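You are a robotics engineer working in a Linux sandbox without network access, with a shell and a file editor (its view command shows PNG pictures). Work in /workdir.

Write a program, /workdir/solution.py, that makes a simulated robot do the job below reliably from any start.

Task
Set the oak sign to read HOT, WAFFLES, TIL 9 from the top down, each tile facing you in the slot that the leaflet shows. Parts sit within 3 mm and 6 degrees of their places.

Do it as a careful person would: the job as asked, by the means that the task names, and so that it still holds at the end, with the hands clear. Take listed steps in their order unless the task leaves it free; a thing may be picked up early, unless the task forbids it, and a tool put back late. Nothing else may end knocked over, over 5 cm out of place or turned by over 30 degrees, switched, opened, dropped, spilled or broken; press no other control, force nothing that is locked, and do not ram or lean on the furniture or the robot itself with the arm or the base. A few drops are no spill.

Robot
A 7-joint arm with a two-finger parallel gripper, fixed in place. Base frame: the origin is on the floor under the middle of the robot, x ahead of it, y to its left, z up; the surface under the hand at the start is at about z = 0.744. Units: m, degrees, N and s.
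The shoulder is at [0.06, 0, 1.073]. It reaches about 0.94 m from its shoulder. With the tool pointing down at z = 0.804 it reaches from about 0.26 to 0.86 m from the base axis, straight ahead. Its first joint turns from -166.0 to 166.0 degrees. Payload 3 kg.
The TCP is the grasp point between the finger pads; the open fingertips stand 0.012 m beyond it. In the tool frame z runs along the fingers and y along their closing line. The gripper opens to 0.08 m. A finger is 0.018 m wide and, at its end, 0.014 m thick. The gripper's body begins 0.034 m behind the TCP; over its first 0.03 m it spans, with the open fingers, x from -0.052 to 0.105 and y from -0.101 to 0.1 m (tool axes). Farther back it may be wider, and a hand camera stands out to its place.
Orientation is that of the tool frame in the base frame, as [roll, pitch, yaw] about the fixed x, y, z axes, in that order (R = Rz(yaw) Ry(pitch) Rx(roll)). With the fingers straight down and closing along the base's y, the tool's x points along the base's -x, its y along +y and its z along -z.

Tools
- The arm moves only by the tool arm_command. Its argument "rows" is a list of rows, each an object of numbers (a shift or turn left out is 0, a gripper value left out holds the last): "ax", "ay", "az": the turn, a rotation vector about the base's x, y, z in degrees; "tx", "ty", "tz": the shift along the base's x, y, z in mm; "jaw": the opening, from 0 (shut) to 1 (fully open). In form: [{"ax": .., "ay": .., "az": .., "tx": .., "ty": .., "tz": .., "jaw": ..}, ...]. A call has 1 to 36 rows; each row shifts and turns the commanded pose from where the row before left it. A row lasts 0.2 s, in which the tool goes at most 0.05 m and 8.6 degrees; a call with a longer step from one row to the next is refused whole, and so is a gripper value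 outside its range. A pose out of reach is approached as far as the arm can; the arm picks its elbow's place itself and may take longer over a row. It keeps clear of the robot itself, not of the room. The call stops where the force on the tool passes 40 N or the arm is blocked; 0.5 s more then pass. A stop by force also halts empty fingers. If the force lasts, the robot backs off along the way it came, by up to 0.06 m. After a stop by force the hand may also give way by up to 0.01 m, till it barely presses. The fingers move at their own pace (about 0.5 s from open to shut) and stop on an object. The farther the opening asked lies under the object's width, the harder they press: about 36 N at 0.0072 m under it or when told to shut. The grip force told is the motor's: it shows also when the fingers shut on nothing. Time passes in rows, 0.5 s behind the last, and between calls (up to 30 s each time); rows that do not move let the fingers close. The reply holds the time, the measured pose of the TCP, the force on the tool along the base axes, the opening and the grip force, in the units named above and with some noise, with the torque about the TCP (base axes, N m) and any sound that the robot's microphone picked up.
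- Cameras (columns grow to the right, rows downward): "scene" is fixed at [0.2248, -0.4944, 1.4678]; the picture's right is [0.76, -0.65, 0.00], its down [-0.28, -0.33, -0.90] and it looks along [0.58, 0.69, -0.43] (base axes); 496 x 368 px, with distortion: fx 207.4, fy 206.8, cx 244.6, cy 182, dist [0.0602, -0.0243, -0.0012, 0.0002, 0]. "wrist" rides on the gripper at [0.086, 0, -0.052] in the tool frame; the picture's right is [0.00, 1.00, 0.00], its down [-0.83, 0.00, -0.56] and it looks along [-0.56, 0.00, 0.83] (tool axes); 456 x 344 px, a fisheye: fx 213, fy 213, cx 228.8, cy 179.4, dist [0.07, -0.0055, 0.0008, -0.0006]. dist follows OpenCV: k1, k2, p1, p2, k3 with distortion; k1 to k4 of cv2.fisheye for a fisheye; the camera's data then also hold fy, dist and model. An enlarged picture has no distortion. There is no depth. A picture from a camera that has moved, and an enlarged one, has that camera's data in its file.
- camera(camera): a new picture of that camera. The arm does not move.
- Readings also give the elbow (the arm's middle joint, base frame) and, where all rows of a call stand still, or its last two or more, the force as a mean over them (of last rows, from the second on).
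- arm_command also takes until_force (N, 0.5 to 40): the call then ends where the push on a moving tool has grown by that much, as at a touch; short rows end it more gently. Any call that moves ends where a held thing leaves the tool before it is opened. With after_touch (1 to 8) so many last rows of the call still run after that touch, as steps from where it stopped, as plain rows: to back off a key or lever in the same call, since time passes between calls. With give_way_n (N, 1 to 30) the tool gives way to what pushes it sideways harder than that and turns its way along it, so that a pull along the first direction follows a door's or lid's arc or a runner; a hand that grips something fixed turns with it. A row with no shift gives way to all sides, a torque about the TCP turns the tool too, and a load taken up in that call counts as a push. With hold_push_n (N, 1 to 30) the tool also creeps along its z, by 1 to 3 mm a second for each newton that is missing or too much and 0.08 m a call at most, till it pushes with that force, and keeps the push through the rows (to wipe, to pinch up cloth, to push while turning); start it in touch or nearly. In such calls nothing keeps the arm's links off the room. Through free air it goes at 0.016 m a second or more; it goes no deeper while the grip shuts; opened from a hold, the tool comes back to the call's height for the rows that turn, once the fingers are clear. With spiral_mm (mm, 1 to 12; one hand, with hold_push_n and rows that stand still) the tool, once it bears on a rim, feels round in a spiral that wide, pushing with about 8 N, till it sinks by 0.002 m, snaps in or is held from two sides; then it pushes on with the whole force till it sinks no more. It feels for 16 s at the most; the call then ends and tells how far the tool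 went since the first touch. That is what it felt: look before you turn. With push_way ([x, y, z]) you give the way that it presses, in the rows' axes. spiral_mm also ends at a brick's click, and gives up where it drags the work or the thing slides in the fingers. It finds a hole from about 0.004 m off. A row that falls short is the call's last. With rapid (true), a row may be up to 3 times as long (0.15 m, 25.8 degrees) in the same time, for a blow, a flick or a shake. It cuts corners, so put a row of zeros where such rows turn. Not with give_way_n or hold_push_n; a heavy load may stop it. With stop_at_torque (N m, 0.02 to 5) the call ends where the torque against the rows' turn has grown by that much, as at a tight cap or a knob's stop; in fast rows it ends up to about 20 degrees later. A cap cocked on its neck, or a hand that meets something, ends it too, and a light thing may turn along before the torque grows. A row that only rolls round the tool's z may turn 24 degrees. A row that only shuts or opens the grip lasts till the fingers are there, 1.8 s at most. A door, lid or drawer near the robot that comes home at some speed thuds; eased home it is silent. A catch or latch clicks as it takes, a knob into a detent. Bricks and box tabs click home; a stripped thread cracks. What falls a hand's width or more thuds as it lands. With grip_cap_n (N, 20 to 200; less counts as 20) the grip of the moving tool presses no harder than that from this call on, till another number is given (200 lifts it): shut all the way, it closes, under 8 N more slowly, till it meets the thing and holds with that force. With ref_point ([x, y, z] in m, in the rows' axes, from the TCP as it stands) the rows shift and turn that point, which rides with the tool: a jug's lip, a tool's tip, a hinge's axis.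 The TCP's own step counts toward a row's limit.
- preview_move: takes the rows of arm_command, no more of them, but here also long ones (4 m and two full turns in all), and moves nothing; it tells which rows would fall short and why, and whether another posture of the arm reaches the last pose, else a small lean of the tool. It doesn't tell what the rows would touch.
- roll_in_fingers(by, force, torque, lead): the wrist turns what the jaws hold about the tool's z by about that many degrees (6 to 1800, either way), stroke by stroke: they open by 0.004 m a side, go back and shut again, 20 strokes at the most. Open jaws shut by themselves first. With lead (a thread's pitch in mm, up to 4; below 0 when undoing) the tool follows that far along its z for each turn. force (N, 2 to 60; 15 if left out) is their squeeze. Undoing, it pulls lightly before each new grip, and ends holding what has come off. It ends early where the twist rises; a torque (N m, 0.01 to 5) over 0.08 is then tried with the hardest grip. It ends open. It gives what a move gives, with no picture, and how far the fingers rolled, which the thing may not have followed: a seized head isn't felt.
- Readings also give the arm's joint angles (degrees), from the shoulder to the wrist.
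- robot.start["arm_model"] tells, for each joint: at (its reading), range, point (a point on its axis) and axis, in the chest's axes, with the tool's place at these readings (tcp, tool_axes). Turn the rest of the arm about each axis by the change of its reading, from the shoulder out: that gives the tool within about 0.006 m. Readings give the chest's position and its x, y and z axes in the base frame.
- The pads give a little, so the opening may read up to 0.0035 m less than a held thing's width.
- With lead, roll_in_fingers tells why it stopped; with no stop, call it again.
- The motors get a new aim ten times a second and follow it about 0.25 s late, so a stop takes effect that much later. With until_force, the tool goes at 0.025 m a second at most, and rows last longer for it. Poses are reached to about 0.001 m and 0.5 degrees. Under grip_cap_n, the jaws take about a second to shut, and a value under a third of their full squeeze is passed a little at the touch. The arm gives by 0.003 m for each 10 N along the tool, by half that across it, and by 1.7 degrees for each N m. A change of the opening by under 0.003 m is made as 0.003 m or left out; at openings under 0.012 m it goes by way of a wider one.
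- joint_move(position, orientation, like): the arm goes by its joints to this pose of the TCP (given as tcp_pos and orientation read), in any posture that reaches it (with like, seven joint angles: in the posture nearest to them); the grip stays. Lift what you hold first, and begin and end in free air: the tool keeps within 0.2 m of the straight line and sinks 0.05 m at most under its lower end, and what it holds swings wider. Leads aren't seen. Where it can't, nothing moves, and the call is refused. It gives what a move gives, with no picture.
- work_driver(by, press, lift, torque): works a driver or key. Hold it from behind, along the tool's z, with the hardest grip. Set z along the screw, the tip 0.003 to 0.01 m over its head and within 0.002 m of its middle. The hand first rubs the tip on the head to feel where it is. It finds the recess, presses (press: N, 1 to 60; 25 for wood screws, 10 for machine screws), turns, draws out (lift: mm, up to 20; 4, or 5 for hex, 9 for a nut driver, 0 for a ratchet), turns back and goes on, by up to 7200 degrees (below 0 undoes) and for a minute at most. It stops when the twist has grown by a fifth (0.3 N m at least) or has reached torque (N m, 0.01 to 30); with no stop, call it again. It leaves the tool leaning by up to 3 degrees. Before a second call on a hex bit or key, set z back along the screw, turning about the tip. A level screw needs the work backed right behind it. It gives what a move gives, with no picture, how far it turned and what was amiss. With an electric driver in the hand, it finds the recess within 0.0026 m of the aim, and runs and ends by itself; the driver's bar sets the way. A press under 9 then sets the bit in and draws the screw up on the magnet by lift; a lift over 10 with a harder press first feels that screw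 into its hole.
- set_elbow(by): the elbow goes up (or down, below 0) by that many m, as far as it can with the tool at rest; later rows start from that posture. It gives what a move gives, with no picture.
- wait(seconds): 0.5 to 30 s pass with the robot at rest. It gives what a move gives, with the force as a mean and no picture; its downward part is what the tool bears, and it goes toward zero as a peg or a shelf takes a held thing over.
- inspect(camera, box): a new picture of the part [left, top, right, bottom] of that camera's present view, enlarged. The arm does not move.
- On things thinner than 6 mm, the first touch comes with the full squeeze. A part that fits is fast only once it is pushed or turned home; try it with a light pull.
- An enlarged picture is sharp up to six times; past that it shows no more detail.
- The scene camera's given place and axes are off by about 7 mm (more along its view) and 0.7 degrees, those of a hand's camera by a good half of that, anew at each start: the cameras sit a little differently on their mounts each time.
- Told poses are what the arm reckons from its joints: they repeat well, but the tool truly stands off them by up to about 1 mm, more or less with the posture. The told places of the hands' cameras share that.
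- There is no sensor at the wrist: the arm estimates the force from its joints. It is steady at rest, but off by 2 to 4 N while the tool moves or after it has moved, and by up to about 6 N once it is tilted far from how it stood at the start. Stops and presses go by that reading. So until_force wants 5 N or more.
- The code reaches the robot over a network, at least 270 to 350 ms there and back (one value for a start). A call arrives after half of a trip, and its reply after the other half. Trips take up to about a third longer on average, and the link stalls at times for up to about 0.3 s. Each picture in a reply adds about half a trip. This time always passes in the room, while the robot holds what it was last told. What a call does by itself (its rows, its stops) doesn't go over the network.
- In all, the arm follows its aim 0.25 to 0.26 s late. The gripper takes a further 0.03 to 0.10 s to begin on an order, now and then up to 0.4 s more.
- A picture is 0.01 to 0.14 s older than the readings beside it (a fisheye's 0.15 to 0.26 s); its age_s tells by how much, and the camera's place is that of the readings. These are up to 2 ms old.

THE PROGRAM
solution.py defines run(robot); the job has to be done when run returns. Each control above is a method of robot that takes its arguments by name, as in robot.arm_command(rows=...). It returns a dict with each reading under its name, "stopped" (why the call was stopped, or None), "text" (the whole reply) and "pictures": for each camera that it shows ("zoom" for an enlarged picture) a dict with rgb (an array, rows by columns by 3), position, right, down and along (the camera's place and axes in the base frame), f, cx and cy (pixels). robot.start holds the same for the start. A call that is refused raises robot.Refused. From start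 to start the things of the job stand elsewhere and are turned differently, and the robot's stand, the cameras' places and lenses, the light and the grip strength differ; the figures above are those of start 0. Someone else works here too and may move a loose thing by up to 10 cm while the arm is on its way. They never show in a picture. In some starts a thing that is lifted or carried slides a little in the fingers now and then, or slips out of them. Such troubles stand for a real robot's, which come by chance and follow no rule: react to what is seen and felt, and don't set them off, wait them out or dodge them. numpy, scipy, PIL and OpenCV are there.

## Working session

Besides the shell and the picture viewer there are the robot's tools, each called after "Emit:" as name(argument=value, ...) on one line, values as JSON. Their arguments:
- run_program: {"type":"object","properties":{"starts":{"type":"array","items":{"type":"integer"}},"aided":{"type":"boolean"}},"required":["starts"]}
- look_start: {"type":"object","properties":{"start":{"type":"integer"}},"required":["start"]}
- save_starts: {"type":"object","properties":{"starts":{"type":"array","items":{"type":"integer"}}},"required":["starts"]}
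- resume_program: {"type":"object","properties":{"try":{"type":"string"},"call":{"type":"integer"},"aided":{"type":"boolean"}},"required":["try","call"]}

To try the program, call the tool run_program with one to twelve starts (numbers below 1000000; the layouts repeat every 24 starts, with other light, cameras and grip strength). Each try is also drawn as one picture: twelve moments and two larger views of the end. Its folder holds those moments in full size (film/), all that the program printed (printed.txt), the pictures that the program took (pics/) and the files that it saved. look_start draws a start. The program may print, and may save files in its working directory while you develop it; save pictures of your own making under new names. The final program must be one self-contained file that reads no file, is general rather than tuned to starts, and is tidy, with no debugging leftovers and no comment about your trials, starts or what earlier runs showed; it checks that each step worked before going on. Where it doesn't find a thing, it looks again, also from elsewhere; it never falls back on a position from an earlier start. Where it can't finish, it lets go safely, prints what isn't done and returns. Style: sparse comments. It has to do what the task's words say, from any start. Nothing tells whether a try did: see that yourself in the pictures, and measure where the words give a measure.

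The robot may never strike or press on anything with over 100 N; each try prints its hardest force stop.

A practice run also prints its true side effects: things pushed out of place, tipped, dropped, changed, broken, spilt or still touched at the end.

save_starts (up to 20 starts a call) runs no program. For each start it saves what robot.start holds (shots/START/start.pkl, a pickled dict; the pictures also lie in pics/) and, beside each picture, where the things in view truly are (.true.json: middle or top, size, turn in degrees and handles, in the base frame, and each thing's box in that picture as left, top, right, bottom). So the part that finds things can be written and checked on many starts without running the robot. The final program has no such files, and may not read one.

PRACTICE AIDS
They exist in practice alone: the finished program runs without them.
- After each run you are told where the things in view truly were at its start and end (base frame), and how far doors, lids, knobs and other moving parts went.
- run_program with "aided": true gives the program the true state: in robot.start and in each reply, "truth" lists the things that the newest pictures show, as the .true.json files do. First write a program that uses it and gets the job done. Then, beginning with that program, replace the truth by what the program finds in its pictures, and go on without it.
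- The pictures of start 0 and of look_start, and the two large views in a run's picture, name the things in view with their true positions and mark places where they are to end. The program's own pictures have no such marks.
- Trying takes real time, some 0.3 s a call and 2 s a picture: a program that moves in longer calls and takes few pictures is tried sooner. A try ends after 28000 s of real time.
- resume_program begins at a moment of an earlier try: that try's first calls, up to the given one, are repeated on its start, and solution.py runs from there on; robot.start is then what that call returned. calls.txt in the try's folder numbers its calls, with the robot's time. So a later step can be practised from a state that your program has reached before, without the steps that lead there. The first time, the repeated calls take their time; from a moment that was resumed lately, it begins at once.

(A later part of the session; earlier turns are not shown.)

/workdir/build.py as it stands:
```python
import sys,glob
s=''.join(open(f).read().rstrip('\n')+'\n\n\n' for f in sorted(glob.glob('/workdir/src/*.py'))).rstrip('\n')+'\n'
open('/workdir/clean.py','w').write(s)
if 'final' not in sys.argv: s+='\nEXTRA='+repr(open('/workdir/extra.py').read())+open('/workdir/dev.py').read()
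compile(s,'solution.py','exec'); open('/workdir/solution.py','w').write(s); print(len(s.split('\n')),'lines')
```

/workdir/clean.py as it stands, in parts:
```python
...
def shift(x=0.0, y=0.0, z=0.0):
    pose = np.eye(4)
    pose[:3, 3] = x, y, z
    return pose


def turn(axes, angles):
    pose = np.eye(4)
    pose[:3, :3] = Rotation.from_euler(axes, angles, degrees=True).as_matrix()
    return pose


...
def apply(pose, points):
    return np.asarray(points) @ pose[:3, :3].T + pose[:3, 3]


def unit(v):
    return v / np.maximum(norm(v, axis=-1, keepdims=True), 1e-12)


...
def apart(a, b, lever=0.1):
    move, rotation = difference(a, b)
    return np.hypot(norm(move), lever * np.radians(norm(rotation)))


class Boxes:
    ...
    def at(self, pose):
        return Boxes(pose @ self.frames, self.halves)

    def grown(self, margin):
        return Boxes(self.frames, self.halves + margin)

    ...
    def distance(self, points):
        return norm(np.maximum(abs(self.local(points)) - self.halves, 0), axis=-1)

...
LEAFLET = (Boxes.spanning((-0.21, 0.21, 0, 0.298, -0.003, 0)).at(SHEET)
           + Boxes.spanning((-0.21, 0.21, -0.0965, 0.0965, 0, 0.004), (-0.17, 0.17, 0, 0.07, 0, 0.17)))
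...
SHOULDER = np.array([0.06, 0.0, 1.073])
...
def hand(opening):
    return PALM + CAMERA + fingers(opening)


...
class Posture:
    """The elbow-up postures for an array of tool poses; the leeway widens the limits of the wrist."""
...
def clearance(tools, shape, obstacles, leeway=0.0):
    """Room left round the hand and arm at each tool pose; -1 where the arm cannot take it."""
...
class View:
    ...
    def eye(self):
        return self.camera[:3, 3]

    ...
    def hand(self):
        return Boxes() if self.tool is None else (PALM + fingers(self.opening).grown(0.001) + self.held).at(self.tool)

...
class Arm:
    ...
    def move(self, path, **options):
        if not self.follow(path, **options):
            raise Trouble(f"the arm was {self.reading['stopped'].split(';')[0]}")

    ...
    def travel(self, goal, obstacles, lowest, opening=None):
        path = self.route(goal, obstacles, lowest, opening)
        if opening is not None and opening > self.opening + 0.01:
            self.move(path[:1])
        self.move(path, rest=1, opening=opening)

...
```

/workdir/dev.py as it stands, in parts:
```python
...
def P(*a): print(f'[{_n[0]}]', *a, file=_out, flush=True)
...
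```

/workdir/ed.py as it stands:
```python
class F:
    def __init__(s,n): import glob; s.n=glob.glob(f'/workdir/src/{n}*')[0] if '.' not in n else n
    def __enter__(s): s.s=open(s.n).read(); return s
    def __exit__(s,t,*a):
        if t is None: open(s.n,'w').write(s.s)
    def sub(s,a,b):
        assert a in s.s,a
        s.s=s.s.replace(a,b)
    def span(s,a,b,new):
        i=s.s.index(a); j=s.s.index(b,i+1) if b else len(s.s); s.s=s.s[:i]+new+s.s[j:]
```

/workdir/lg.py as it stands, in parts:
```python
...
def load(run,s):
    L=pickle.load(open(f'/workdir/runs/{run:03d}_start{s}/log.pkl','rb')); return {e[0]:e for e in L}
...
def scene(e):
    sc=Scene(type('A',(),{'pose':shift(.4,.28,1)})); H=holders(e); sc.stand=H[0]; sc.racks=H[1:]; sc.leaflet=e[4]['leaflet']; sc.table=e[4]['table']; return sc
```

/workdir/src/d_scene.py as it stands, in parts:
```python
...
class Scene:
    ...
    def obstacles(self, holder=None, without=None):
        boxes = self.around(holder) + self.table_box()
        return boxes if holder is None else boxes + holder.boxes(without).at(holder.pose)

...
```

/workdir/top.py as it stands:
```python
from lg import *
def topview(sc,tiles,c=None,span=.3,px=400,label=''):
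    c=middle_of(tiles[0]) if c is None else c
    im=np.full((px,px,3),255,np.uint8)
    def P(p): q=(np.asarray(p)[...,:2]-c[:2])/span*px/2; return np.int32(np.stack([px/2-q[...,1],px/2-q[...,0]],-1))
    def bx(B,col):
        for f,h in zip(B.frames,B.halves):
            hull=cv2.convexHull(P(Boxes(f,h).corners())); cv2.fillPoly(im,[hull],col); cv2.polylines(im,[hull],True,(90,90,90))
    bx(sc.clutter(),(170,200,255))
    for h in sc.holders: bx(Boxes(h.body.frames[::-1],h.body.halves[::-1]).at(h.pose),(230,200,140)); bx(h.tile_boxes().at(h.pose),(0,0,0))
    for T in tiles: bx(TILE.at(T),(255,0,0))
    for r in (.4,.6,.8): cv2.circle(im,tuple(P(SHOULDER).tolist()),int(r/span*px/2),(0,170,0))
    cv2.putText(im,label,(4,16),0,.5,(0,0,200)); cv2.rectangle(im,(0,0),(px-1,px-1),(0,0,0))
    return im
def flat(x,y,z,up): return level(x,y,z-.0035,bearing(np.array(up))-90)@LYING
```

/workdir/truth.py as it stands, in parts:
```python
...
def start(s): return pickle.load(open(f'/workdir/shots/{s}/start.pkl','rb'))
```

View /workdir/pics/t33a.png

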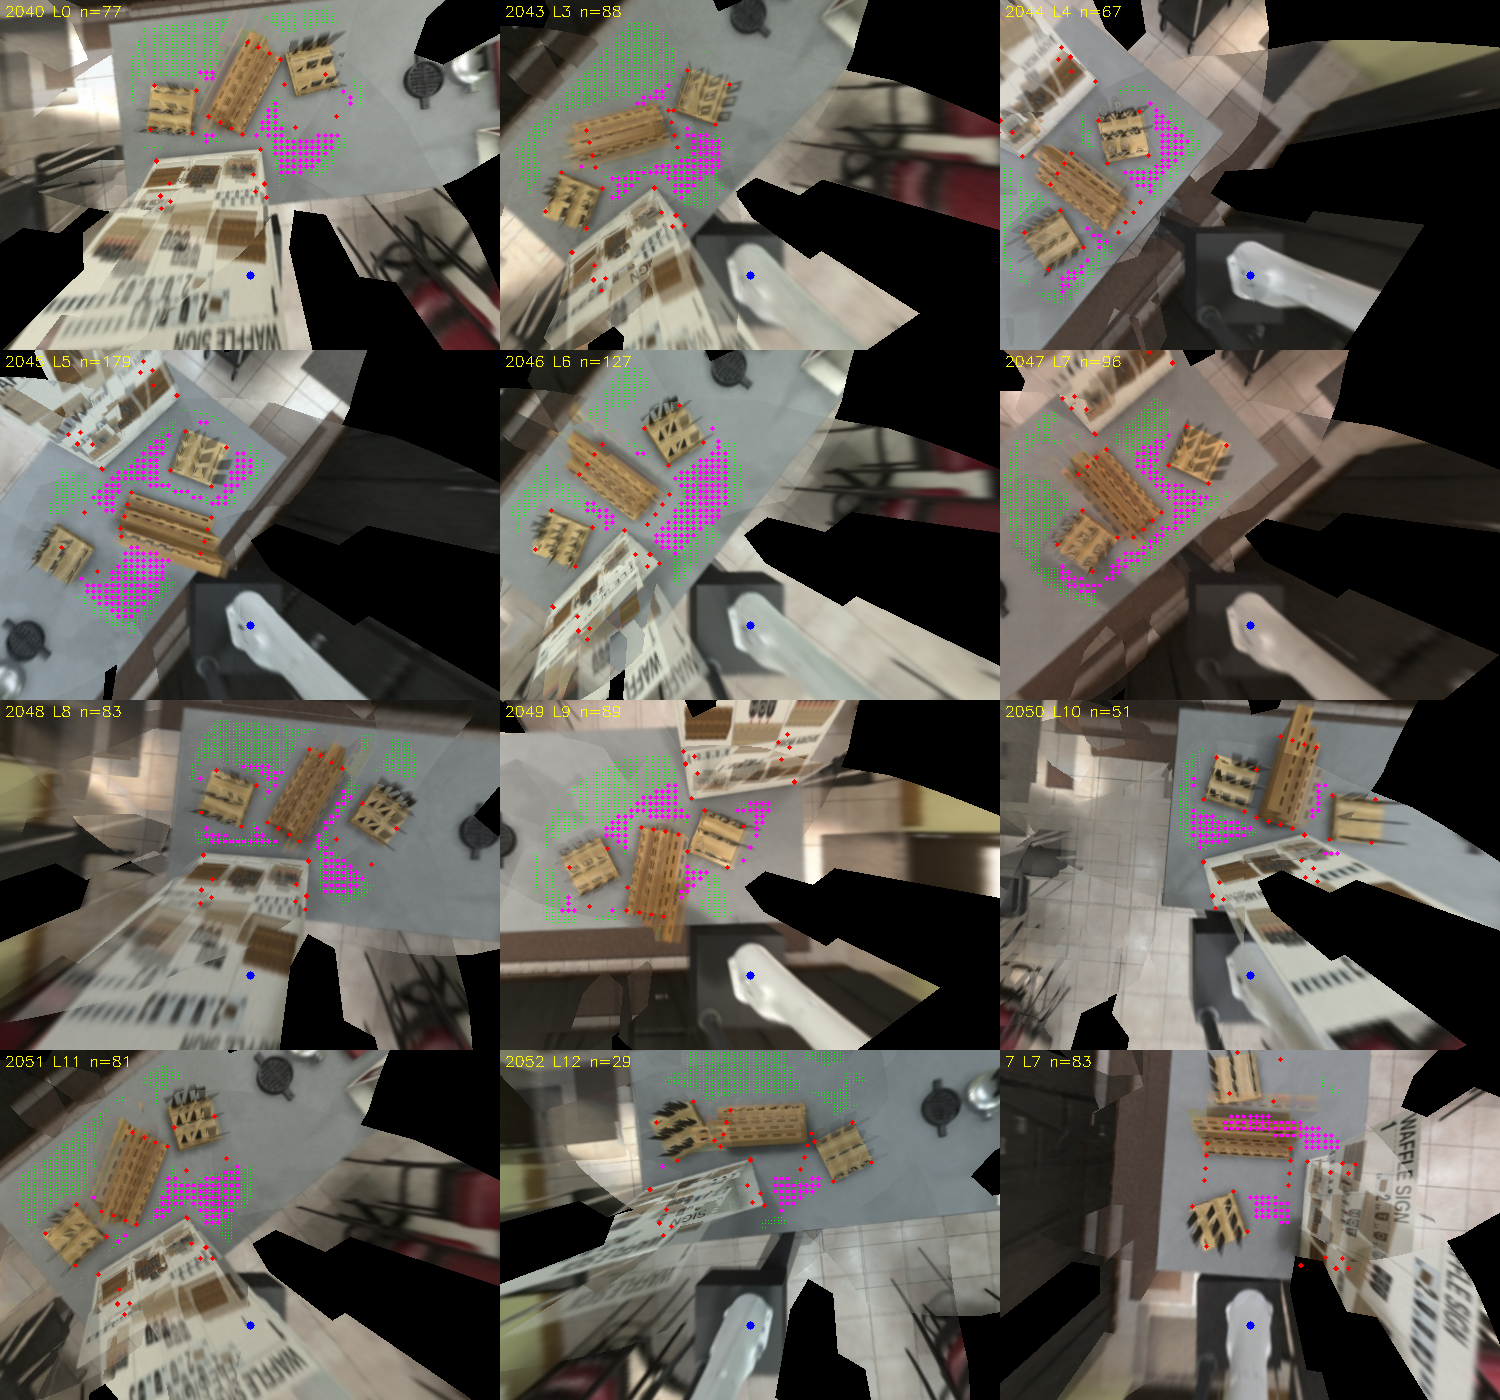

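View /workdir/pics/t33b.png

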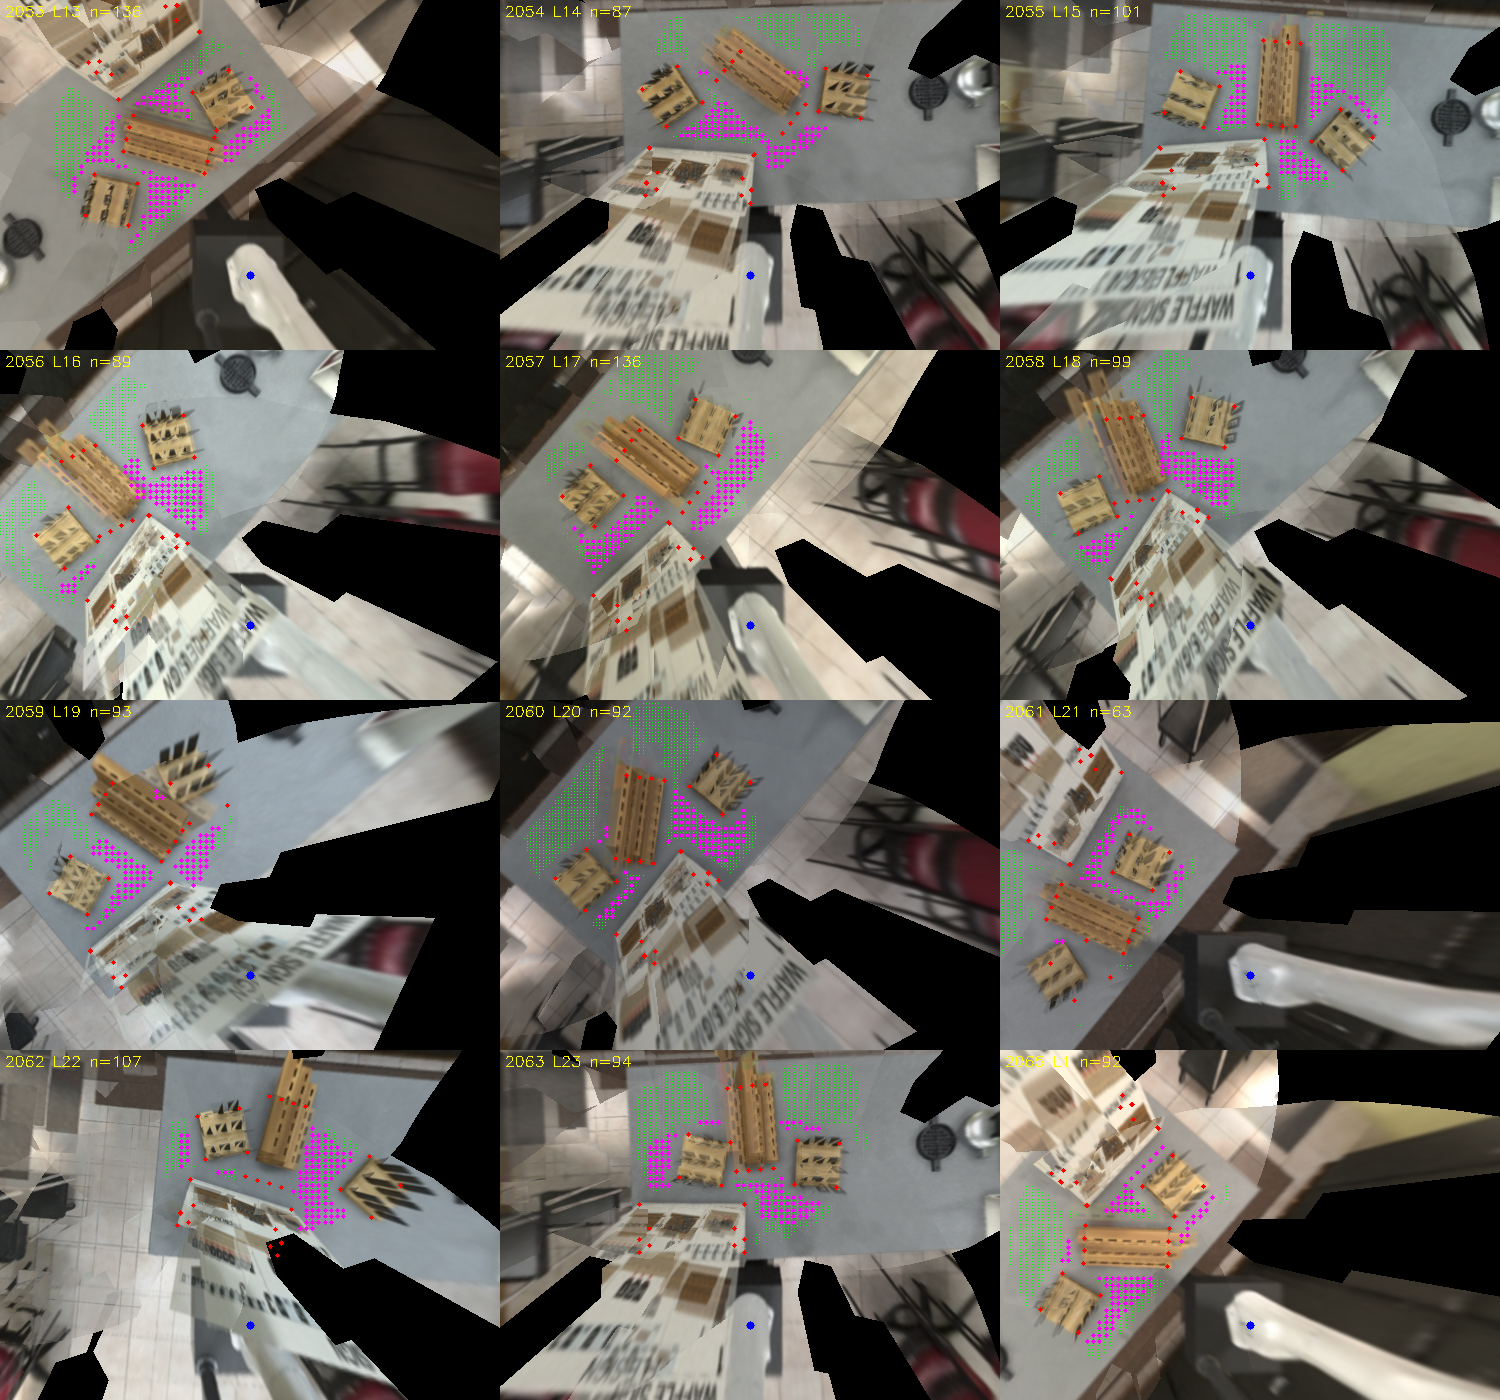

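```bash
cd /workdir && sed -n '/^\[29[2-9]\]/p;/^\[30[0-9]\]/p' runs/031_start480130/out.txt | cut -c1-330; grep -n "class Posture" -A125 src/a_geom.py
```

```text
[292]    joint_move raise_elbow<go<views_of 0 t=778.1 err [ 0.3 -0.1 -0.5] [ 0.1  0.  -0.1] F [0.8, -0.2, -0.9] w 0.0799 J [  -1   26   11  117   -7   38 -175] 
[293] find_tile LOOSE [656.1  30.2 750.7] normal [-0. -0. 10.] up [ 3.9 -9.2  0. ] 0.80 1.7s
[293] loose_grasp LOOSE at [ 0.  11.9 35. ] closing [10.  0.  0.] polar [   2.4    0.6    0.8 -249.6  -14.1   -5.2] open 50 0.3s
[294]    mv move<travel<go 36 t=788.8 err [-0.3  0.1 59.8] [-0.1  0.7  2.5] F [0.5, -2.1, -0.5] w 0.05 J [ 48  30 -44 120  11  34  65] 
[295]    mv move<travel<go 4 t=790.4 err [ 0.2 -0.   0.6] [ 0.2 -0.   0.1] F [1.4, -1.5, 0.0] w 0.05 J [ 43  37 -38 119  16  28  65] 
[296]    set_elbow raise_elbow<go<pick_up 0 t=791.9 err [ 0.4 -0.2  0.3] [-0.1  0.  -0.1] F [1.2, 0.0, 0.5] w 0.05 J [ 31  33 -26 120  -2  27  77] 
[297]    mv move<take<pick_up 1 t=792.9 err [ 0.1  0.2 -0.6] [-0.  0. -0.] F [1.0, -1.7, -1.8] w 0.05 J [ 30  37 -25 119   0  24  77] 
[298]    mv move<take<pick_up 6 t=795.0 err [-0.3  0.5 -0.2] [-0.  0. -0.] F [-0.7, -1.6, -0.2] w 0.05 J [ 28  41 -23 118   1  21  77] 
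[299]    mv grip<take<pick_up 1 t=796.3 err [-0.4  0.5 -0. ] [ 0.1  0.  -0. ] F [-0.7, -1.6, -0.3] w 0.037 J [ 28  41 -23 118   1  21  77] 
[300]    mv move<rise<pick_up 4 t=797.9 err [-0.6  0.2 -0.4] [0.1 0.  0.1] F [0.2, -0.9, -0.9] w 0.037 J [ 30  35 -25 119   0  25  77] 
[301]    mv move<travel<go 28 t=804.6 err [ 0.2 -0.3 60.8] [ 0.1 -0.1  0.1] F [0.3, 0.6, -0.3] w 0.037 J [  3  14 -49 151  -2   9  48] STOP stopped in row 27: the arm was blocked; the commanded pose is now the measured one
[301] NOTE ['the forearm leant on something, up to 72 N']
[301] TROUBLE in put_down the arm was stopped in row 27: the arm was blocked
[302]    mv move<travel<go 9 t=807.6 err [-0.3 -0.4 -0. ] [ 0.1 -0.2  0.2] F [1.5, -1.5, 0.5] w 0.037 J [-14  24 -29 149   8   0  41] 
[303]    set_elbow raise_elbow<go<put_down 0 t=809.4 err [-0.3 -0.2  0.1] [ 0.2 -0.   0.1] F [0.6, -2.6, -1.2] w 0.037 J [-24  22 -26 148 -24   1  67] 
[304]    mv set_down<release<put_down 15 t=813.5 err [0.  0.  1.2] [ 0.2 -0.1  0.1] F [0.3, -0.4, 0.8] w 0.037 J [-24  28 -25 147 -23  -3  67] STOP stopped in row 15: the force on the tool changed by as much as was asked; the commanded pose now lies on the row's line, as far along as the tool got
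[305]    mv set_down<release<put_down 1 t=814.6 err [0.3 0.2 1.4] [-0.2  0.  -0.4] F [-0.4, -1.7, 4.5] w 0.037 J [-23  28 -26 147 -22  -3  68] 
[306]    mv grip<let_go<release 1 t=815.9 err [ 0.1  0.2 -0.2] [-0.1  0.  -0.2] F [0.1, -3.0, 0.5] w 0.0529 J [-23  28 -26 147 -22  -4  68] 
[307]    mv move<rise<let_go 5 t=817.9 err [-0.5  0.2  0.1] [-0.2  0.2  0. ] F [1.3, -1.3, -1.0] w 0.0529 J [-17  10 -33 150 -26  11  66] 
[307] put_down LAID [ 360.3 -347.3  752.6] normal [ 0.  0. 10.] up [ -0.1 -10.    0. ] polar [ -49.6    0.5    0.9 -220.6   -9.8  -11.4] 0.3s
[308]    mv move<travel<go 2 t=819.2 err [-0.3 -0.2 -0.2] [-0.   0.2 -0. ] F [-1.2, -2.6, 0.5] w 0.0529 J [-16  -2 -34 150 -30  22  67] 
[309]    mv move<travel<go 9 t=821.9 err [-0.2  0.1 -0.6] [-0.2  0.  -0.2] F [0.0, -1.0, -0.4] w 0.0799 J [-20  12 -34 145  15  26  34] 
320:class Posture:
321-    """The elbow-up postures for an array of tool poses; the leeway widens the limits of the wrist."""
322-
323-    def __init__(self, tools, leeway=0.0):
324-        x, z = tools[:, :3, 0], tools[:, :3, 2]
325-        up = np.array([0, 0, 1.0])
326-        flange = tools[:, :3, 3] - TOOL_LENGTH * z - SHOULDER
327-        a, b = np.hypot(UPPER_ARM, ELBOW_OFFSET), np.hypot(FOREARM, ELBOW_OFFSET)
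328-        fore = ahead = unit(flange * [1, 1, 0])
329-        for _ in range(5):
330-            left = np.cross(up, ahead)
331-            under, aside = np.cross(left, fore), dot(z, left)[:, None]
332-            flexed = np.maximum(dot(z, under)[:, None], np.clip(1.55 - 2.5 * abs(aside), 0, 0.3))
333-            out = unit(np.cross(z, flexed * left - aside * under))
334-            wrist = flange - WRIST_OFFSET * out
335-            ahead = unit(wrist * [1, 1, 0])
336-            self.stretch = norm(wrist, axis=1)
337-            d = np.clip(self.stretch, 0.1, a + b - 1e-6)[:, None]
338-            slope = np.arccos(wrist[:, 2] / self.stretch)[:, None]
339-            upper = slope - np.arccos((a * a + d * d - b * b) / (2 * a * d))
340-            lower = slope + np.arccos((b * b + d * d - a * a) / (2 * b * d)) + np.arctan2(ELBOW_OFFSET, FOREARM)
341-            fore = ahead * np.sin(lower) + up * np.cos(lower)
342-        elbow = a * (ahead * np.sin(upper) + up * np.cos(upper))
343-        left, hinge = np.cross(up, ahead), np.cross(out, z)
344-        bend = np.degrees(np.arctan2(dot(fore, out), dot(fore, z)))
345-        self.roll = wrap(np.degrees(np.arctan2(dot(np.cross(x, out), z), -dot(out, x))) - ROLL_MIDDLE)
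346-        self.elbow = SHOULDER + elbow
347-        skew, tilt = np.degrees(np.arcsin(np.clip([abs(dot(fore, hinge)), z[:, 2]], -1, 1))) + [[0], [90]]
348-        excess = np.max([abs(self.roll) - ROLL_RANGE, -22 - bend, bend - 150, skew - 11.5, tilt - 92], axis=0)
349-        self.possible = (self.stretch <= STRETCH) & (self.stretch > 0.26) & (excess <= leeway)
350-        balls = [(wrist, 0.052), (wrist + 0.08 * hinge, 0.052), (wrist - 0.18 * fore + 0.05 * hinge, 0.05)]
351-        balls += [(flange + t * z, 0.049) for t in (-0.03, 0.02, 0.065)]
352-        balls += [(wrist - t * fore + 0.085 * hinge, 0.042) for t in (0.06, 0.12)]
353-        balls += [(wrist - t * fore, 0.065) for t in (0.22, 0.275, 0.33)]
354-        balls += [(elbow + t * left, 0.068) for t in (-0.055, 0, 0.055)] + [(0.75 * elbow, 0.055)]
355-        self.balls = SHOULDER + np.stack([middle for middle, _ in balls], axis=1)
356-        self.radii = np.array([size for _, size in balls])
357-
358-
359-def clearance(tools, shape, obstacles, leeway=0.0):
360-    """Room left round the hand and arm at each tool pose; -1 where the arm cannot take it."""
361-    tools = np.reshape(tools, (-1, 4, 4))
362-    posture = Posture(tools, leeway)
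363-    room = np.full(len(tools), -1.0)
364-    ok = posture.possible
365-    if ok.any():
366-        arm = (obstacles.distance(posture.balls[ok]).min(-1) - posture.radii).min(-1)
367-        room[ok] = np.minimum(arm, shape.gap(tools[ok], obstacles))
368-    return room
369-
370-
371-def within_reach(tools):
372-    """The poses, drawn in toward the shoulder where they lie too far out."""
373-    tools = np.array(tools).reshape(-1, 4, 4)
374-    for _ in range(3):
375-        excess = np.maximum(Posture(tools).stretch - STRETCH + 0.0005, 0)
376-        tools[:, :2, 3] -= 1.05 * excess[:, None] * unit(tools[:, :2, 3] - SHOULDER[:2])
377-    return tools
378-
379-
```

```bash
cd /workdir && grep -l "leant" runs/02[0-9]*/out.txt runs/03*/out.txt; grep -h "STOP" runs/02[5-9]*/out.txt runs/03*/out.txt | grep -v "insert\|set_down\|draw_along" | cut -c1-260 | head -20; cat runs/029_start480208/printed.txt
```

```text
runs/031_start480130/out.txt
[158]    mv move<travel<go 15 t=339.4 err [ 161.  -227.7   40.1] [-0.7 -0.2 42.1] F [-1.0, 1.0, 0.3] w 0.0 J [17 45 -5 70  8 72 35] STOP stopped in row 6: the held thing left the tool; the commanded pose is now the measured one
[196]    mv move<travel<go 31 t=436.1 err [-3.1  4.  10. ] [  1.4 -10.5   6.3] F [1.2, 0.5, 0.6] w 0.0 J [ -2  34   2 116  56  74  18] STOP stopped in row 27: the held thing left the tool; the commanded pose is now the measured one
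[449]    mv slide<arrange<<genexpr> 21 t=994.6 err [-67.2 -54.6  -4.6] [  0.1   0.2 -11.2] F [-2.5, -0.8, -0.9] w 0.05 J [ 16  34  18 106 -15  42 -85] STOP stopped in row 5: the force on the tool passed its limit at 40 N (the readings are from after the stop);
[155]    mv move<travel<go 21 t=358.8 err [ 0.2  0.9 79.3] [0.2 0.1 0.1] F [1.0, -0.3, -1.6] w 0.0 J [ 45   9 -15 122   3  49 -19] STOP stopped in row 19: the held thing left the tool; the commanded pose is now the measured one
[364]    mv move<travel<go 36 t=881.9 err [   7.  -321.2   40. ] [  0.1   0.2 141.4] F [2.1, -0.6, -0.1] w 0.0 J [ 22  27 -12 101   7  52  -1] STOP stopped in row 9: the held thing left the tool; the commanded pose is now the measured one
[180]    mv move<travel<go 35 t=389.9 err [  7.6 -19.   35.4] [ -0.2   1.2 -12.7] F [0.0, -0.5, 0.2] w 0.0 J [  16   34   22   95  -10   50 -119] STOP stopped in row 31: the held thing left the tool; the commanded pose is now the measured one
[48]    mv move<travel<go 36 t=125.5 err [-18.6 134.4 -98.7] [  0.2  -0.  116.2] F [-1.1, -0.9, 0.0] w 0.0 J [10 46 -7 86  7 49 80] STOP stopped in row 1: the held thing left the tool; the commanded pose is now the measured one
[116]    mv move<rise<pick 4 t=292.6 err [-0.1  0.2  0.4] [ 0.1 -0.   0. ] F [-2.2, 0.1, 0.8] w 0.0 J [10 47 -8 86  8 48 80] STOP stopped in row 4: the held thing left the tool; the commanded pose is now the measured one
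[32]    mv move<rise<pick 4 t=88.2 err [-0.4 -0.4 -0.5] [0.  0.1 0.1] F [-1.5, -1.8, -0.3] w 0.0 J [ 62  50   2  81  -2  50 -68] STOP stopped in row 4: the held thing left the tool; the commanded pose is now the measured one
[168]    mv move<travel<go 36 t=391.4 err [ -27.4 -122.    40.1] [ 11.1  -0.3 -83.8] F [-2.6, -0.3, -0.6] w 0.0 J [-52  22  32 117 -16  40 -90] STOP stopped in row 32: the held thing left the tool; the commanded pose is now the measured one
[42]    mv move<rise<pick 4 t=112.3 err [-0.4  0.2 -0.6] [ 0.1 -0.1  0. ] F [1.8, -0.3, -1.7] w 0.0 J [-37  42 -10  97  10  42  52] STOP stopped in row 4: the held thing left the tool; the commanded pose is now the measured one
[72]    mv move<travel<go 20 t=176.2 err [ 51.9 -84.8  -6.1] [  0.1  -0.  -35.2] F [1.4, -2.7, -0.3] w 0.0 J [ -3  30   0  96   0  53 -54] STOP stopped in row 13: the held thing left the tool; the commanded pose is now the measured one
[209]    mv move<travel<go 36 t=446.5 err [ 226.4 -109.7   79.3] [  12.2    7.2 -120.4] F [1.5, -1.7, -0.4] w 0.0 J [ -10   49   -2   58    2   65 -157] STOP stopped in row 8: the held thing left the tool; the commanded pose is now the measured one
[146]    mv move<travel<go 15 t=313.8 err [ 63.8 -75.1  40.7] [-1.5 -1.5 17. ] F [-0.6, -1.2, -1.3] w 0.0 J [ 34  28  -8 101  13  52  78] STOP stopped in row 10: the held thing left the tool; the commanded pose is now the measured one
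[278]    mv move<travel<go 19 t=584.1 err [-246.6  234.7  122.8] [ 3.8 -4.8 48.8] F [-2.9, -0.3, -0.3] w 0.0 J [ 56  35   9  82  -5  64 -87] STOP stopped in row 6: the held thing left the tool; the commanded pose is now the measured one
[228]    mv move<travel<go 18 t=452.4 err [ 209.7 -200.2  123.1] [ 0.6  5.8 42.7] F [0.4, -1.9, -1.5] w 0.0 J [ 46  33   3  83  -3  64 -48] STOP stopped in row 6: the held thing left the tool; the commanded pose is now the measured one
[87]    mv move<travel<go 20 t=184.4 err [-222.2  129.9   53.3] [  0.3   0.1 -78.6] F [0.2, -0.5, 1.6] w 0.0 J [ 64  50   3  60  -2  69 -76] STOP stopped in row 4: the held thing left the tool; the commanded pose is now the measured one
[225]    mv move<travel<go 23 t=482.2 err [-118.5 -282.9  122.4] [  1.2  -6.9 -97.5] F [1.5, -0.8, 0.5] w 0.0 J [-33  48  -8  59   6  74  88] STOP stopped in row 5: the held thing left the tool; the commanded pose is now the measured one
[172]    mv move<travel<go 18 t=367.4 err [  -1.4 -233.9   40. ] [-0.1  0.1 59.9] F [-0.4, -1.8, -1.0] w 0.0 J [ 24   5  -7 136   1  39 -34] STOP stopped in row 7: the held thing left the tool; the commanded pose is now the measured one
[98]    mv move<travel<go 19 t=232.1 err [ 96.1 218.7  39.7] [-0.2  0.  80.5] F [-2.4, 0.2, -0.5] w 0.0 J [  3  32   6  94  -4  54 -53] STOP stopped in row 6: the held thing left the tool; the commanded pose is now the measured one
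Trying again: a tile slipped out of the fingers.
```

```bash
cd /workdir && cat dry4.py dry4all.sh; grep -ln "arm_model" *.py; sed -n 285,320p src/a_geom.py; grep -n "LEAFLET" src/*.py | head -5; grep -n -A4 "^LEAFLET" src/a_geom.py
```

```text
import dry
from dry import *
from top import topview
_lay=dry.layout
AZ,DZ=float(os.environ.get('AZ',45)),float(os.environ.get('DZ',0.733))
def layout(s):
    S,R,L=_lay(s); az=bearing(S[:3,3]); M=shift(z=DZ-S[2,3])@turn('z',max(AZ-az,0) if AZ else 0)
    return M@S,[M@r for r in R],M@L
dry.layout=layout
if __name__=='__main__':
  for s in list(map(int,sys.argv[1:])) or ALL:
    out=[]; J=make(s,out); t=time.time(); clean.print=lambda *a:out.append(a[0][:60]) if a[0][:60] not in out else None
    try: J.work()
    except Trouble as e: out.append(str(e))
    print(s,' '.join(out),'| missing',J.missing(),'off',[(int(norm((h.pose-h.home)[:2,3])*1000),int(difference(h.pose,h.home)[1][2])) for h in J.scene.holders],f'{J.arm.robot.t:.0f}s cpu {time.time()-t:.0f}',flush=True)
    Image.fromarray(topview(J.scene,[],c=J.stand.pose[:3,3],span=.5,px=400,label=str(s))).save(f'pics/d4_{s}.png')
OMP_NUM_THREADS=1 timeout 570 python dry4.py 0 1 25 2 3 4 5 101 30 79 31 8 9 33 > d1.txt 2>&1 &
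OMP_NUM_THREADS=1 timeout 570 python dry4.py 57 10 11 12 13 38 39 16 41 18 19 20 21 46 23 > d2.txt 2>&1; wait; cat d1.txt d2.txt

def squared(held):
    """The pose in the tool's frame that a tile takes when the fingers shut on it."""
    held = aligned(held, 1)
    return shift(y=-apply(held, [0, 0, TILE_HEIGHT / 2])[1]) @ held


def radius(points):
    return norm((points - SHOULDER)[..., :2], axis=-1)


def azimuth(points):
    return bearing(points - SHOULDER)


def polar(pose):
    """A tool pose as heading, radius, height, spin, and lean to the side and inward."""
    heading = azimuth(pose[:3, 3])
    axes = (turn("z", -heading) @ pose)[:3, :3]
    lean = unit(np.cross([0, 0, -1], axes[:, 2])) * np.degrees(np.arccos(min(-axes[2, 2], 1)))
    spin = bearing(Rotation.from_rotvec(-lean, degrees=True).apply(axes[:, 0]))
    unwound = -135 - Posture(pose[None]).roll[0]
    return np.array([heading, radius(pose[:3, 3]), pose[2, 3], unwound + wrap(spin - unwound), *lean[:2]])


def from_polar(values):
    heading, reach, height, spin, *lean = np.reshape(values, (-1, 6)).T
    turned, spun = (Rotation.from_rotvec(np.outer(angle, [0, 0, 1]), degrees=True) for angle in (heading, spin))
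    leaned = Rotation.from_rotvec(np.c_[lean[0], lean[1], 0 * spin], degrees=True)
    poses = np.tile(np.eye(4), (len(heading), 1, 1))
    poses[:, :3, :3] = (turned * leaned * spun).as_matrix()
    poses[:, :3, 3] = turned.apply(np.c_[reach, 0 * reach, height]) + [*SHOULDER[:2], 0]
    return poses @ DOWN


class Posture:
src/a_geom.py:173:LEAFLET = (Boxes.spanning((-0.21, 0.21, 0, 0.298, -0.003, 0)).at(SHEET)
src/d_scene.py:25:        leaflet = Boxes() if self.leaflet is None else LEAFLET.at(self.leaflet).grown(0.008)
src/d_scene.py:47:        feet = sum((holder.body.at(holder.home) for holder in self.holders), LEAFLET.at(self.leaflet))
173:LEAFLET = (Boxes.spanning((-0.21, 0.21, 0, 0.298, -0.003, 0)).at(SHEET)
174-           + Boxes.spanning((-0.21, 0.21, -0.0965, 0.0965, 0, 0.004), (-0.17, 0.17, 0, 0.07, 0, 0.17)))
175-FACINGS = (1, -1)
176-
177-
```

```bash
cd /workdir && cat > t34.py <<'E'
from lg import *
from scipy.spatial.transform import Rotation as Ro
st=pickle.load(open('shots/0/start.pkl','rb')); M=st['arm_model']
def fk(q):
    T=shift(*st['chest position']); out=[]
    for j,a in zip(M['joints'],q):
        p,ax=np.array(j['point']),np.array(j['axis']); out.append((apply(T,p),T[:3,:3]@ax))
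        R=np.eye(4); R[:3,:3]=Ro.from_rotvec(ax*(a-j['at']),degrees=True).as_matrix(); T=T@shift(*p)@R@shift(*-p)
    return out
def balls(q):
    J=fk(q); fore=J[4][1]; hinge=J[5][1]
    # wrist: closest point of axis5 and axis6
    wrist=J[5][0]+hinge*((J[4][0]-J[5][0])@hinge)
    fore=fore*np.sign(fore@(wrist-J[3][0])); 
    return wrist,fore,hinge
if __name__=='__main__':
  rows=[]
  for d in sorted(glob.glob('runs/02[5-8]_*')+glob.glob('runs/03*')):
    try: L=load(int(d[5:8]),int(d.split('start')[1]))
    except Exception: continue
    for n,e in L.items():
        r=e[3]
        if e[1] in('camera','inspect') or e[4]['leaflet'] is None: continue
        T=shift(*r['tcp_pos'])@turn('xyz',r['orientation']); P=Posture(T[None]); B=LEAFLET.at(e[4]['leaflet'])
        w,f,h=balls(r['joint angles']); h=h*np.sign(h@(P.balls[0,1]-P.balls[0,0]))
        b=[(w,.052),(w+.08*h,.052),(w-.18*f+.05*h,.05),(w-.06*f+.085*h,.042),(w-.12*f+.085*h,.042)]+[(w-t*f,.065) for t in(.22,.275,.33)]
        true=min(B.distance(p[None]).min()-s for p,s in b); model=(B.distance(P.balls[0]).min(-1)-P.radii).min()
        rows.append((true,model,d,n,e[2][:4],np.round(r['joint angles']).astype(int),e[4]['held'] is not None))
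  rows.sort(key=lambda x:x[0]); print(len(rows))
  for x in rows[:25]: print(f'{x[0]*1000:.0f} {x[1]*1000:.0f}',*x[2:])
E
python -c "
import pickle;print(str(pickle.load(open('/workdir/shots/0/start.pkl','rb'))['arm_model'])[:400])"; python t34.py
```

```text
{'at': [38.01, -19.81, 1.38, 137.17, 0.54, 62.67, 39.09], 'range': [[-164.0, 164.0], [-99.0, 99.0], [-164.0, 164.0], [6.0, 174.0], [-164.0, 164.0], [-33.0, 179.0], [-209.0, 119.0]], 'point': [[0.06, 0.0, 0.0], [0.06, 0.0, 0.0], [-0.0244, -0.066, 0.2973], [0.0355, -0.0166, 0.3252], [0.3292, 0.2228, 0.2221], [0.3292, 0.2228, 0.2221], [0.3975, 0.2783, 0.115]], 'axis': [[0.0, 0.0, 1.0], [-0.6158, 0.78Traceback (most recent call last):
  File "/workdir/t34.py", line 25, in <module>
    w,f,h=balls(r['joint angles']); h=h*np.sign(h@(P.balls[0,1]-P.balls[0,0]))
          ~~~~~^^^^^^^^^^^^^^^^^^^
  File "/workdir/t34.py", line 11, in balls
    J=fk(q); fore=J[4][1]; hinge=J[5][1]
  File "/workdir/t34.py", line 6, in fk
    for j,a in zip(M['joints'],q):
                   ~^^^^^^^^^^
KeyError: 'joints'
```

```bash
cd /workdir && sed -i "s/for j,a in zip(M\['joints'\],q):/for j,a in zip([{k:M[k][i] for k in('at','point','axis')} for i in range(7)],q):/" t34.py && python t34.py
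```

```text
13830
-5 29 runs/031_start480130 302 ['move', 'travel', 'go', 'put_down'] [-14  24 -29 149   8   0  41] True
7 38 runs/031_start480130 301 ['move', 'travel', 'go', 'put_down'] [  3  14 -49 151  -2   9  48] True
8 12 runs/027_start2046 239 ['insert', 'put_away', 'step', 'work'] [  40   35   11  110  -21   36 -168] True
9 13 runs/027_start2046 240 ['grip', 'let_go', 'insert', 'put_away'] [  39   35   12  110  -21   36 -168] False
9 15 runs/025_start1020 321 ['grip', 'slide', 'arrange', 'fetch'] [ 23  30  14 112 -11  39 -67] False
9 16 runs/025_start1020 320 ['slide', 'arrange', 'fetch', 'step'] [ 23  30  14 112 -11  39 -68] False
9 16 runs/031_start2057 909 ['move', 'take', 'slide', 'arrange'] [ 22  14  14 143  -8  24  -6] False
9 16 runs/031_start2057 910 ['grip', 'take', 'slide', 'arrange'] [ 22  14  14 143  -8  24  -6] False
10 10 runs/025_start1025 264 ['move', 'take', 'pick_up', '<genexpr>'] [ 20  24   0 146  -1  11   1] False
10 10 runs/025_start1025 265 ['grip', 'take', 'pick_up', '<genexpr>'] [ 20  24   0 146  -1  11   1] False
11 11 runs/025_start1025 263 ['move', 'take', 'pick_up', '<genexpr>'] [ 20  18   0 147   0  15   1] False
12 18 runs/031_start2057 807 ['slide', 'make_room', '<genexpr>', 'retrieve'] [ 22  14  14 142  -8  24  -7] False
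12 18 runs/031_start2057 808 ['grip', 'slide', 'make_room', '<genexpr>'] [ 22  14  14 142  -8  25  -7] False
12 11 runs/025_start1025 266 ['move', 'rise', 'pick_up', '<genexpr>'] [ 20  16   0 147  -1  16   1] True
13 17 runs/027_start2046 238 ['insert', 'put_away', 'step', 'work'] [  40   34   12  111  -21   37 -168] True
15 15 runs/025_start1025 262 ['move', 'travel', 'go', 'pick_up'] [ 17  13   3 148  -2  19   2] False
19 20 runs/027_start2046 125 ['move', 'take', 'pick', 'fetch'] [ 70  59  -3  69 -17  53  98] False
19 20 runs/027_start2046 126 ['grip', 'take', 'pick', 'fetch'] [ 70  59  -3  69 -17  53  98] False
20 19 runs/027_start2050 246 ['grip', 'take', 'pick', 'fetch'] [-25  34 -10 114  10  33  54] False
20 20 runs/031_start480130 657 ['move', 'take', 'pick', 'fetch'] [-24  33 -10 114   9  34  54] False
20 20 runs/031_start480130 658 ['grip', 'take', 'pick', 'fetch'] [-24  33 -10 114   9  34  54] False
21 30 runs/031_start480130 719 ['set_down', 'release', 'put_down', 'put_away'] [ -58   41   14  108  -14   49 -175] True
21 30 runs/031_start480130 720 ['grip', 'let_go', 'release', 'put_down'] [ -58   41   14  108  -14   49 -175] False
22 21 runs/027_start2050 245 ['move', 'take', 'pick', 'fetch'] [-25  34 -10 114  10  34  53] False
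22 25 runs/025_start1031 22 ['move', 'travel', 'go', 'read_tiles'] [ 18  14   3 138  -5   2   4] False
```

```bash
cd /workdir && cat > t35.py <<'E'
from t34 import *
rows=[]
for d in sorted(glob.glob('runs/02[7-8]_*')+glob.glob('runs/03*')):
    L=load(int(d[5:8]),int(d.split('start')[1]))
    for n,e in L.items():
        r=e[3]
        if e[1] in('camera','inspect'): continue
        w,f,h=balls(r['joint angles']); ax=unit(w-SHOULDER); left=unit(np.cross([0,0,1],ax)); up=np.cross(ax,left); el=r['elbow']-SHOULDER
        rows.append((abs(np.degrees(np.arctan2(el@left,el@up))),'travel' in e[2],e[4]['held'] is not None,e[1]=='set_elbow',e[1]=='joint_move'))
R=np.array(rows)
for name,m in (('travel',R[:,1]==1),('travel held',(R[:,1]==1)&(R[:,2]==1)),('other',R[:,1]==0),('set',R[:,3]==1),('jm',R[:,4]==1)): print(name,m.sum(),np.percentile(R[m,0],[50,90,99,99.9,100]))
E
python t35.py
```

```text
travel 3554 [ 6.28 19.34 30.1  34.79 41.91]
travel held 591 [ 7.34 24.14 32.75 37.31 38.58]
other 5008 [ 5.56 12.7  20.97 26.61 31.66]
set 137 [ 9.97 14.97 17.43 18.42 18.57]
jm 351 [ 3.93  7.22  9.28 10.59 10.99]
```

```bash
cd /workdir && cp -r src src_bak31 && python - <<'E'
from ed import F
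with F('a') as f:
    f.sub('''        self.radii = np.array([size for _, size in balls])
''','''        self.radii = np.array([size for _, size in balls])

    def room_to_sway(self, obstacles):
        """The least room left round the arm if its elbow drifts to either side."""
        balls = self.balls - SHOULDER
        axis = unit(balls[:, :1])
        across = np.cross(axis, balls)
        swayed = np.array([self.balls + np.sin(sway) * across + (1 - np.cos(sway)) * np.cross(axis, across)
                           for sway in np.radians([-45, -22, 22, 45])])
        return (obstacles.distance(swayed).min(-1) - self.radii).min()
''')
E
python build.py; cat > t36.py <<'E'
from top import *
rows=[]
for d in sorted(glob.glob('runs/02[7-8]_*')+glob.glob('runs/031*480130')):
    L=load(int(d[5:8]),int(d.split('start')[1])); c=[]
    for n,e in L.items():
        r=e[3]
        if e[1]!='arm_command' or 'travel' not in e[2] or not e[4]['holders']: continue
        T=shift(*r['tcp_pos'])@turn('xyz',r['orientation']); sc=scene(e)
        v=Posture(T[None]).room_to_sway(sc.obstacles())
        if v<.015: c.append((n,int(v*1000)))
    print(d,c)
E
python t36.py
```

```text
2168 lines
runs/027_start2040 [(18, -5), (20, -10), (24, 0), (201, 4), (277, 14)]
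runs/027_start2043 [(22, -13), (24, 5), (107, -3), (195, 14), (262, -6), (292, -7), (361, -17), (376, -9), (392, 3)]
runs/027_start2044 []
runs/027_start2045 []
runs/027_start2046 [(23, -12), (27, -27), (122, 2), (165, -11), (234, -7), (242, 0)]
runs/027_start2047 []
runs/027_start2048 [(18, -8), (24, -1), (129, 5), (168, -1), (175, 4), (246, -10), (266, -9), (291, -1), (298, 0)]
runs/027_start2049 []
runs/027_start2050 [(15, 1), (17, -24), (119, -4), (124, 5), (194, -5), (201, 5), (238, -2), (267, 13), (274, -21), (332, -2)]
runs/027_start2051 [(19, -5), (21, -16), (23, 7), (225, 11)]
runs/027_start2052 [(20, 1)]
runs/027_start7 []
runs/028_start2053 []
runs/028_start2054 [(25, 4), (27, 10), (124, 6), (199, 1), (216, 9), (222, 2), (256, 10)]
runs/028_start2055 [(15, -6), (19, -8), (21, 8), (77, 12), (84, 5), (176, 5), (183, 1), (232, 3), (239, -12)]
runs/028_start2056 [(21, -4), (145, -5), (148, 9), (149, 9), (152, 9), (158, 8), (377, 1)]
runs/028_start2057 [(18, 12), (22, -14), (24, -18), (26, 10)]
runs/028_start2058 [(15, -1), (21, 10)]
runs/028_start2059 [(19, 11), (26, 14), (141, 6), (151, 6), (316, 3)]
runs/028_start2060 [(20, 12), (155, 0), (191, 4)]
runs/028_start2061 []
runs/028_start2062 [(20, 9), (22, 3), (24, 8), (172, 2)]
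runs/028_start2063 [(20, -13), (181, 11), (242, -4)]
runs/028_start2065 []
runs/031_start480130 [(16, 6), (18, -15), (301, 4), (302, 3), (315, -20), (317, 10), (330, 12), (332, -10), (337, 13), (386, 13), (390, 11), (439, -18), (441, -16), (553, 0), (554, -14), (558, 4), (560, 4), (562, 5), (564, 9), (635, -2), (643, -7), (650, 0), (671, 8), (677, 10), (684, -24), (717, -1), (722, -12), (724, 10), (726, 10)]
```

```bash
cd /workdir && python - <<'E'
from ed import F
with F('c') as f:
    f.sub('''            if all(clearance(path[::skip], shape, obstacles, leeway=4).min() >= 0.015 for skip in (10, 1)):
                return''','''            if Posture(path).room_to_sway(obstacles) >= 0.01 and all(
                    clearance(path[::skip], shape, obstacles, leeway=4).min() >= 0.015 for skip in (10, 1)):
                return''')
    f.sub('''        self.move(path, rest=1, opening=opening)

    def raise_elbow(self, in_free_air):''','''        cramped = Posture(goal[None]).room_to_sway(obstacles) < 0.01
        for leg in (path[:-1], [goal]) if cramped else (path,):
            self.move(leg, rest=1, opening=opening)
            self.raise_elbow(obstacles)

    def raise_elbow(self, obstacles):''')
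    f.sub('''        for way in [by_joints] * in_free_air +''','''        room = clearance(self.pose, hand(self.opening) + self.load().grown(0.02), obstacles)[0]
        for way in [by_joints] * bool(room > 0.025) +''')
with F('d') as f:
    f.span('''        arm, empty = self.arm, self.arm.held is None
''','''    def go_over''','''        arm = self.arm
        lowest = min(goal[2, 3], arm.aim[2, 3])
        if arm.held is None and apart(goal, arm.aim) > 0.2:
            lowest = max(lowest, self.table + 0.175)
        arm.travel(goal, self.obstacles(), lowest, opening)

''')
E
python build.py; grep -n "on_table" dry*.py; sed -i 's/\.on_table *=/.bare_table=/' dry.py; AZ=0 bash dry4all.sh | cut -c1-250
```

```text
2172 lines
dry.py:30:    g=square(.4,.05).reshape(-1,3); g=g[norm(g,axis=1)<.41]+S[:3,3]; sc.on_table=np.r_[sc.on_table,g[(g[:,:2]@unit(S[:2,3])>.4)&(radius(g)<.95)]]
Traceback (most recent call last):
  File "/workdir/dry4.py", line 12, in <module>
    out=[]; J=make(s,out); t=time.time(); clean.print=lambda *a:out.append(a[0][:60]) if a[0][:60] not in out else None
              ~~~~^^^^^^^
  File "/workdir/dry.py", line 30, in make
    g=square(.4,.05).reshape(-1,3); g=g[norm(g,axis=1)<.41]+S[:3,3]; sc.bare_table=np.r_[sc.on_table,g[(g[:,:2]@unit(S[:2,3])>.4)&(radius(g)<.95)]]
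                                                                                         ^^^^^^^^^^^
AttributeError: 'Scene' object has no attribute 'on_table'
Traceback (most recent call last):
  File "/workdir/dry4.py", line 12, in <module>
    out=[]; J=make(s,out); t=time.time(); clean.print=lambda *a:out.append(a[0][:60]) if a[0][:60] not in out else None
              ~~~~^^^^^^^
  File "/workdir/dry.py", line 30, in make
    g=square(.4,.05).reshape(-1,3); g=g[norm(g,axis=1)<.41]+S[:3,3]; sc.bare_table=np.r_[sc.on_table,g[(g[:,:2]@unit(S[:2,3])>.4)&(radius(g)<.95)]]
                                                                                         ^^^^^^^^^^^
AttributeError: 'Scene' object has no attribute 'on_table'
```

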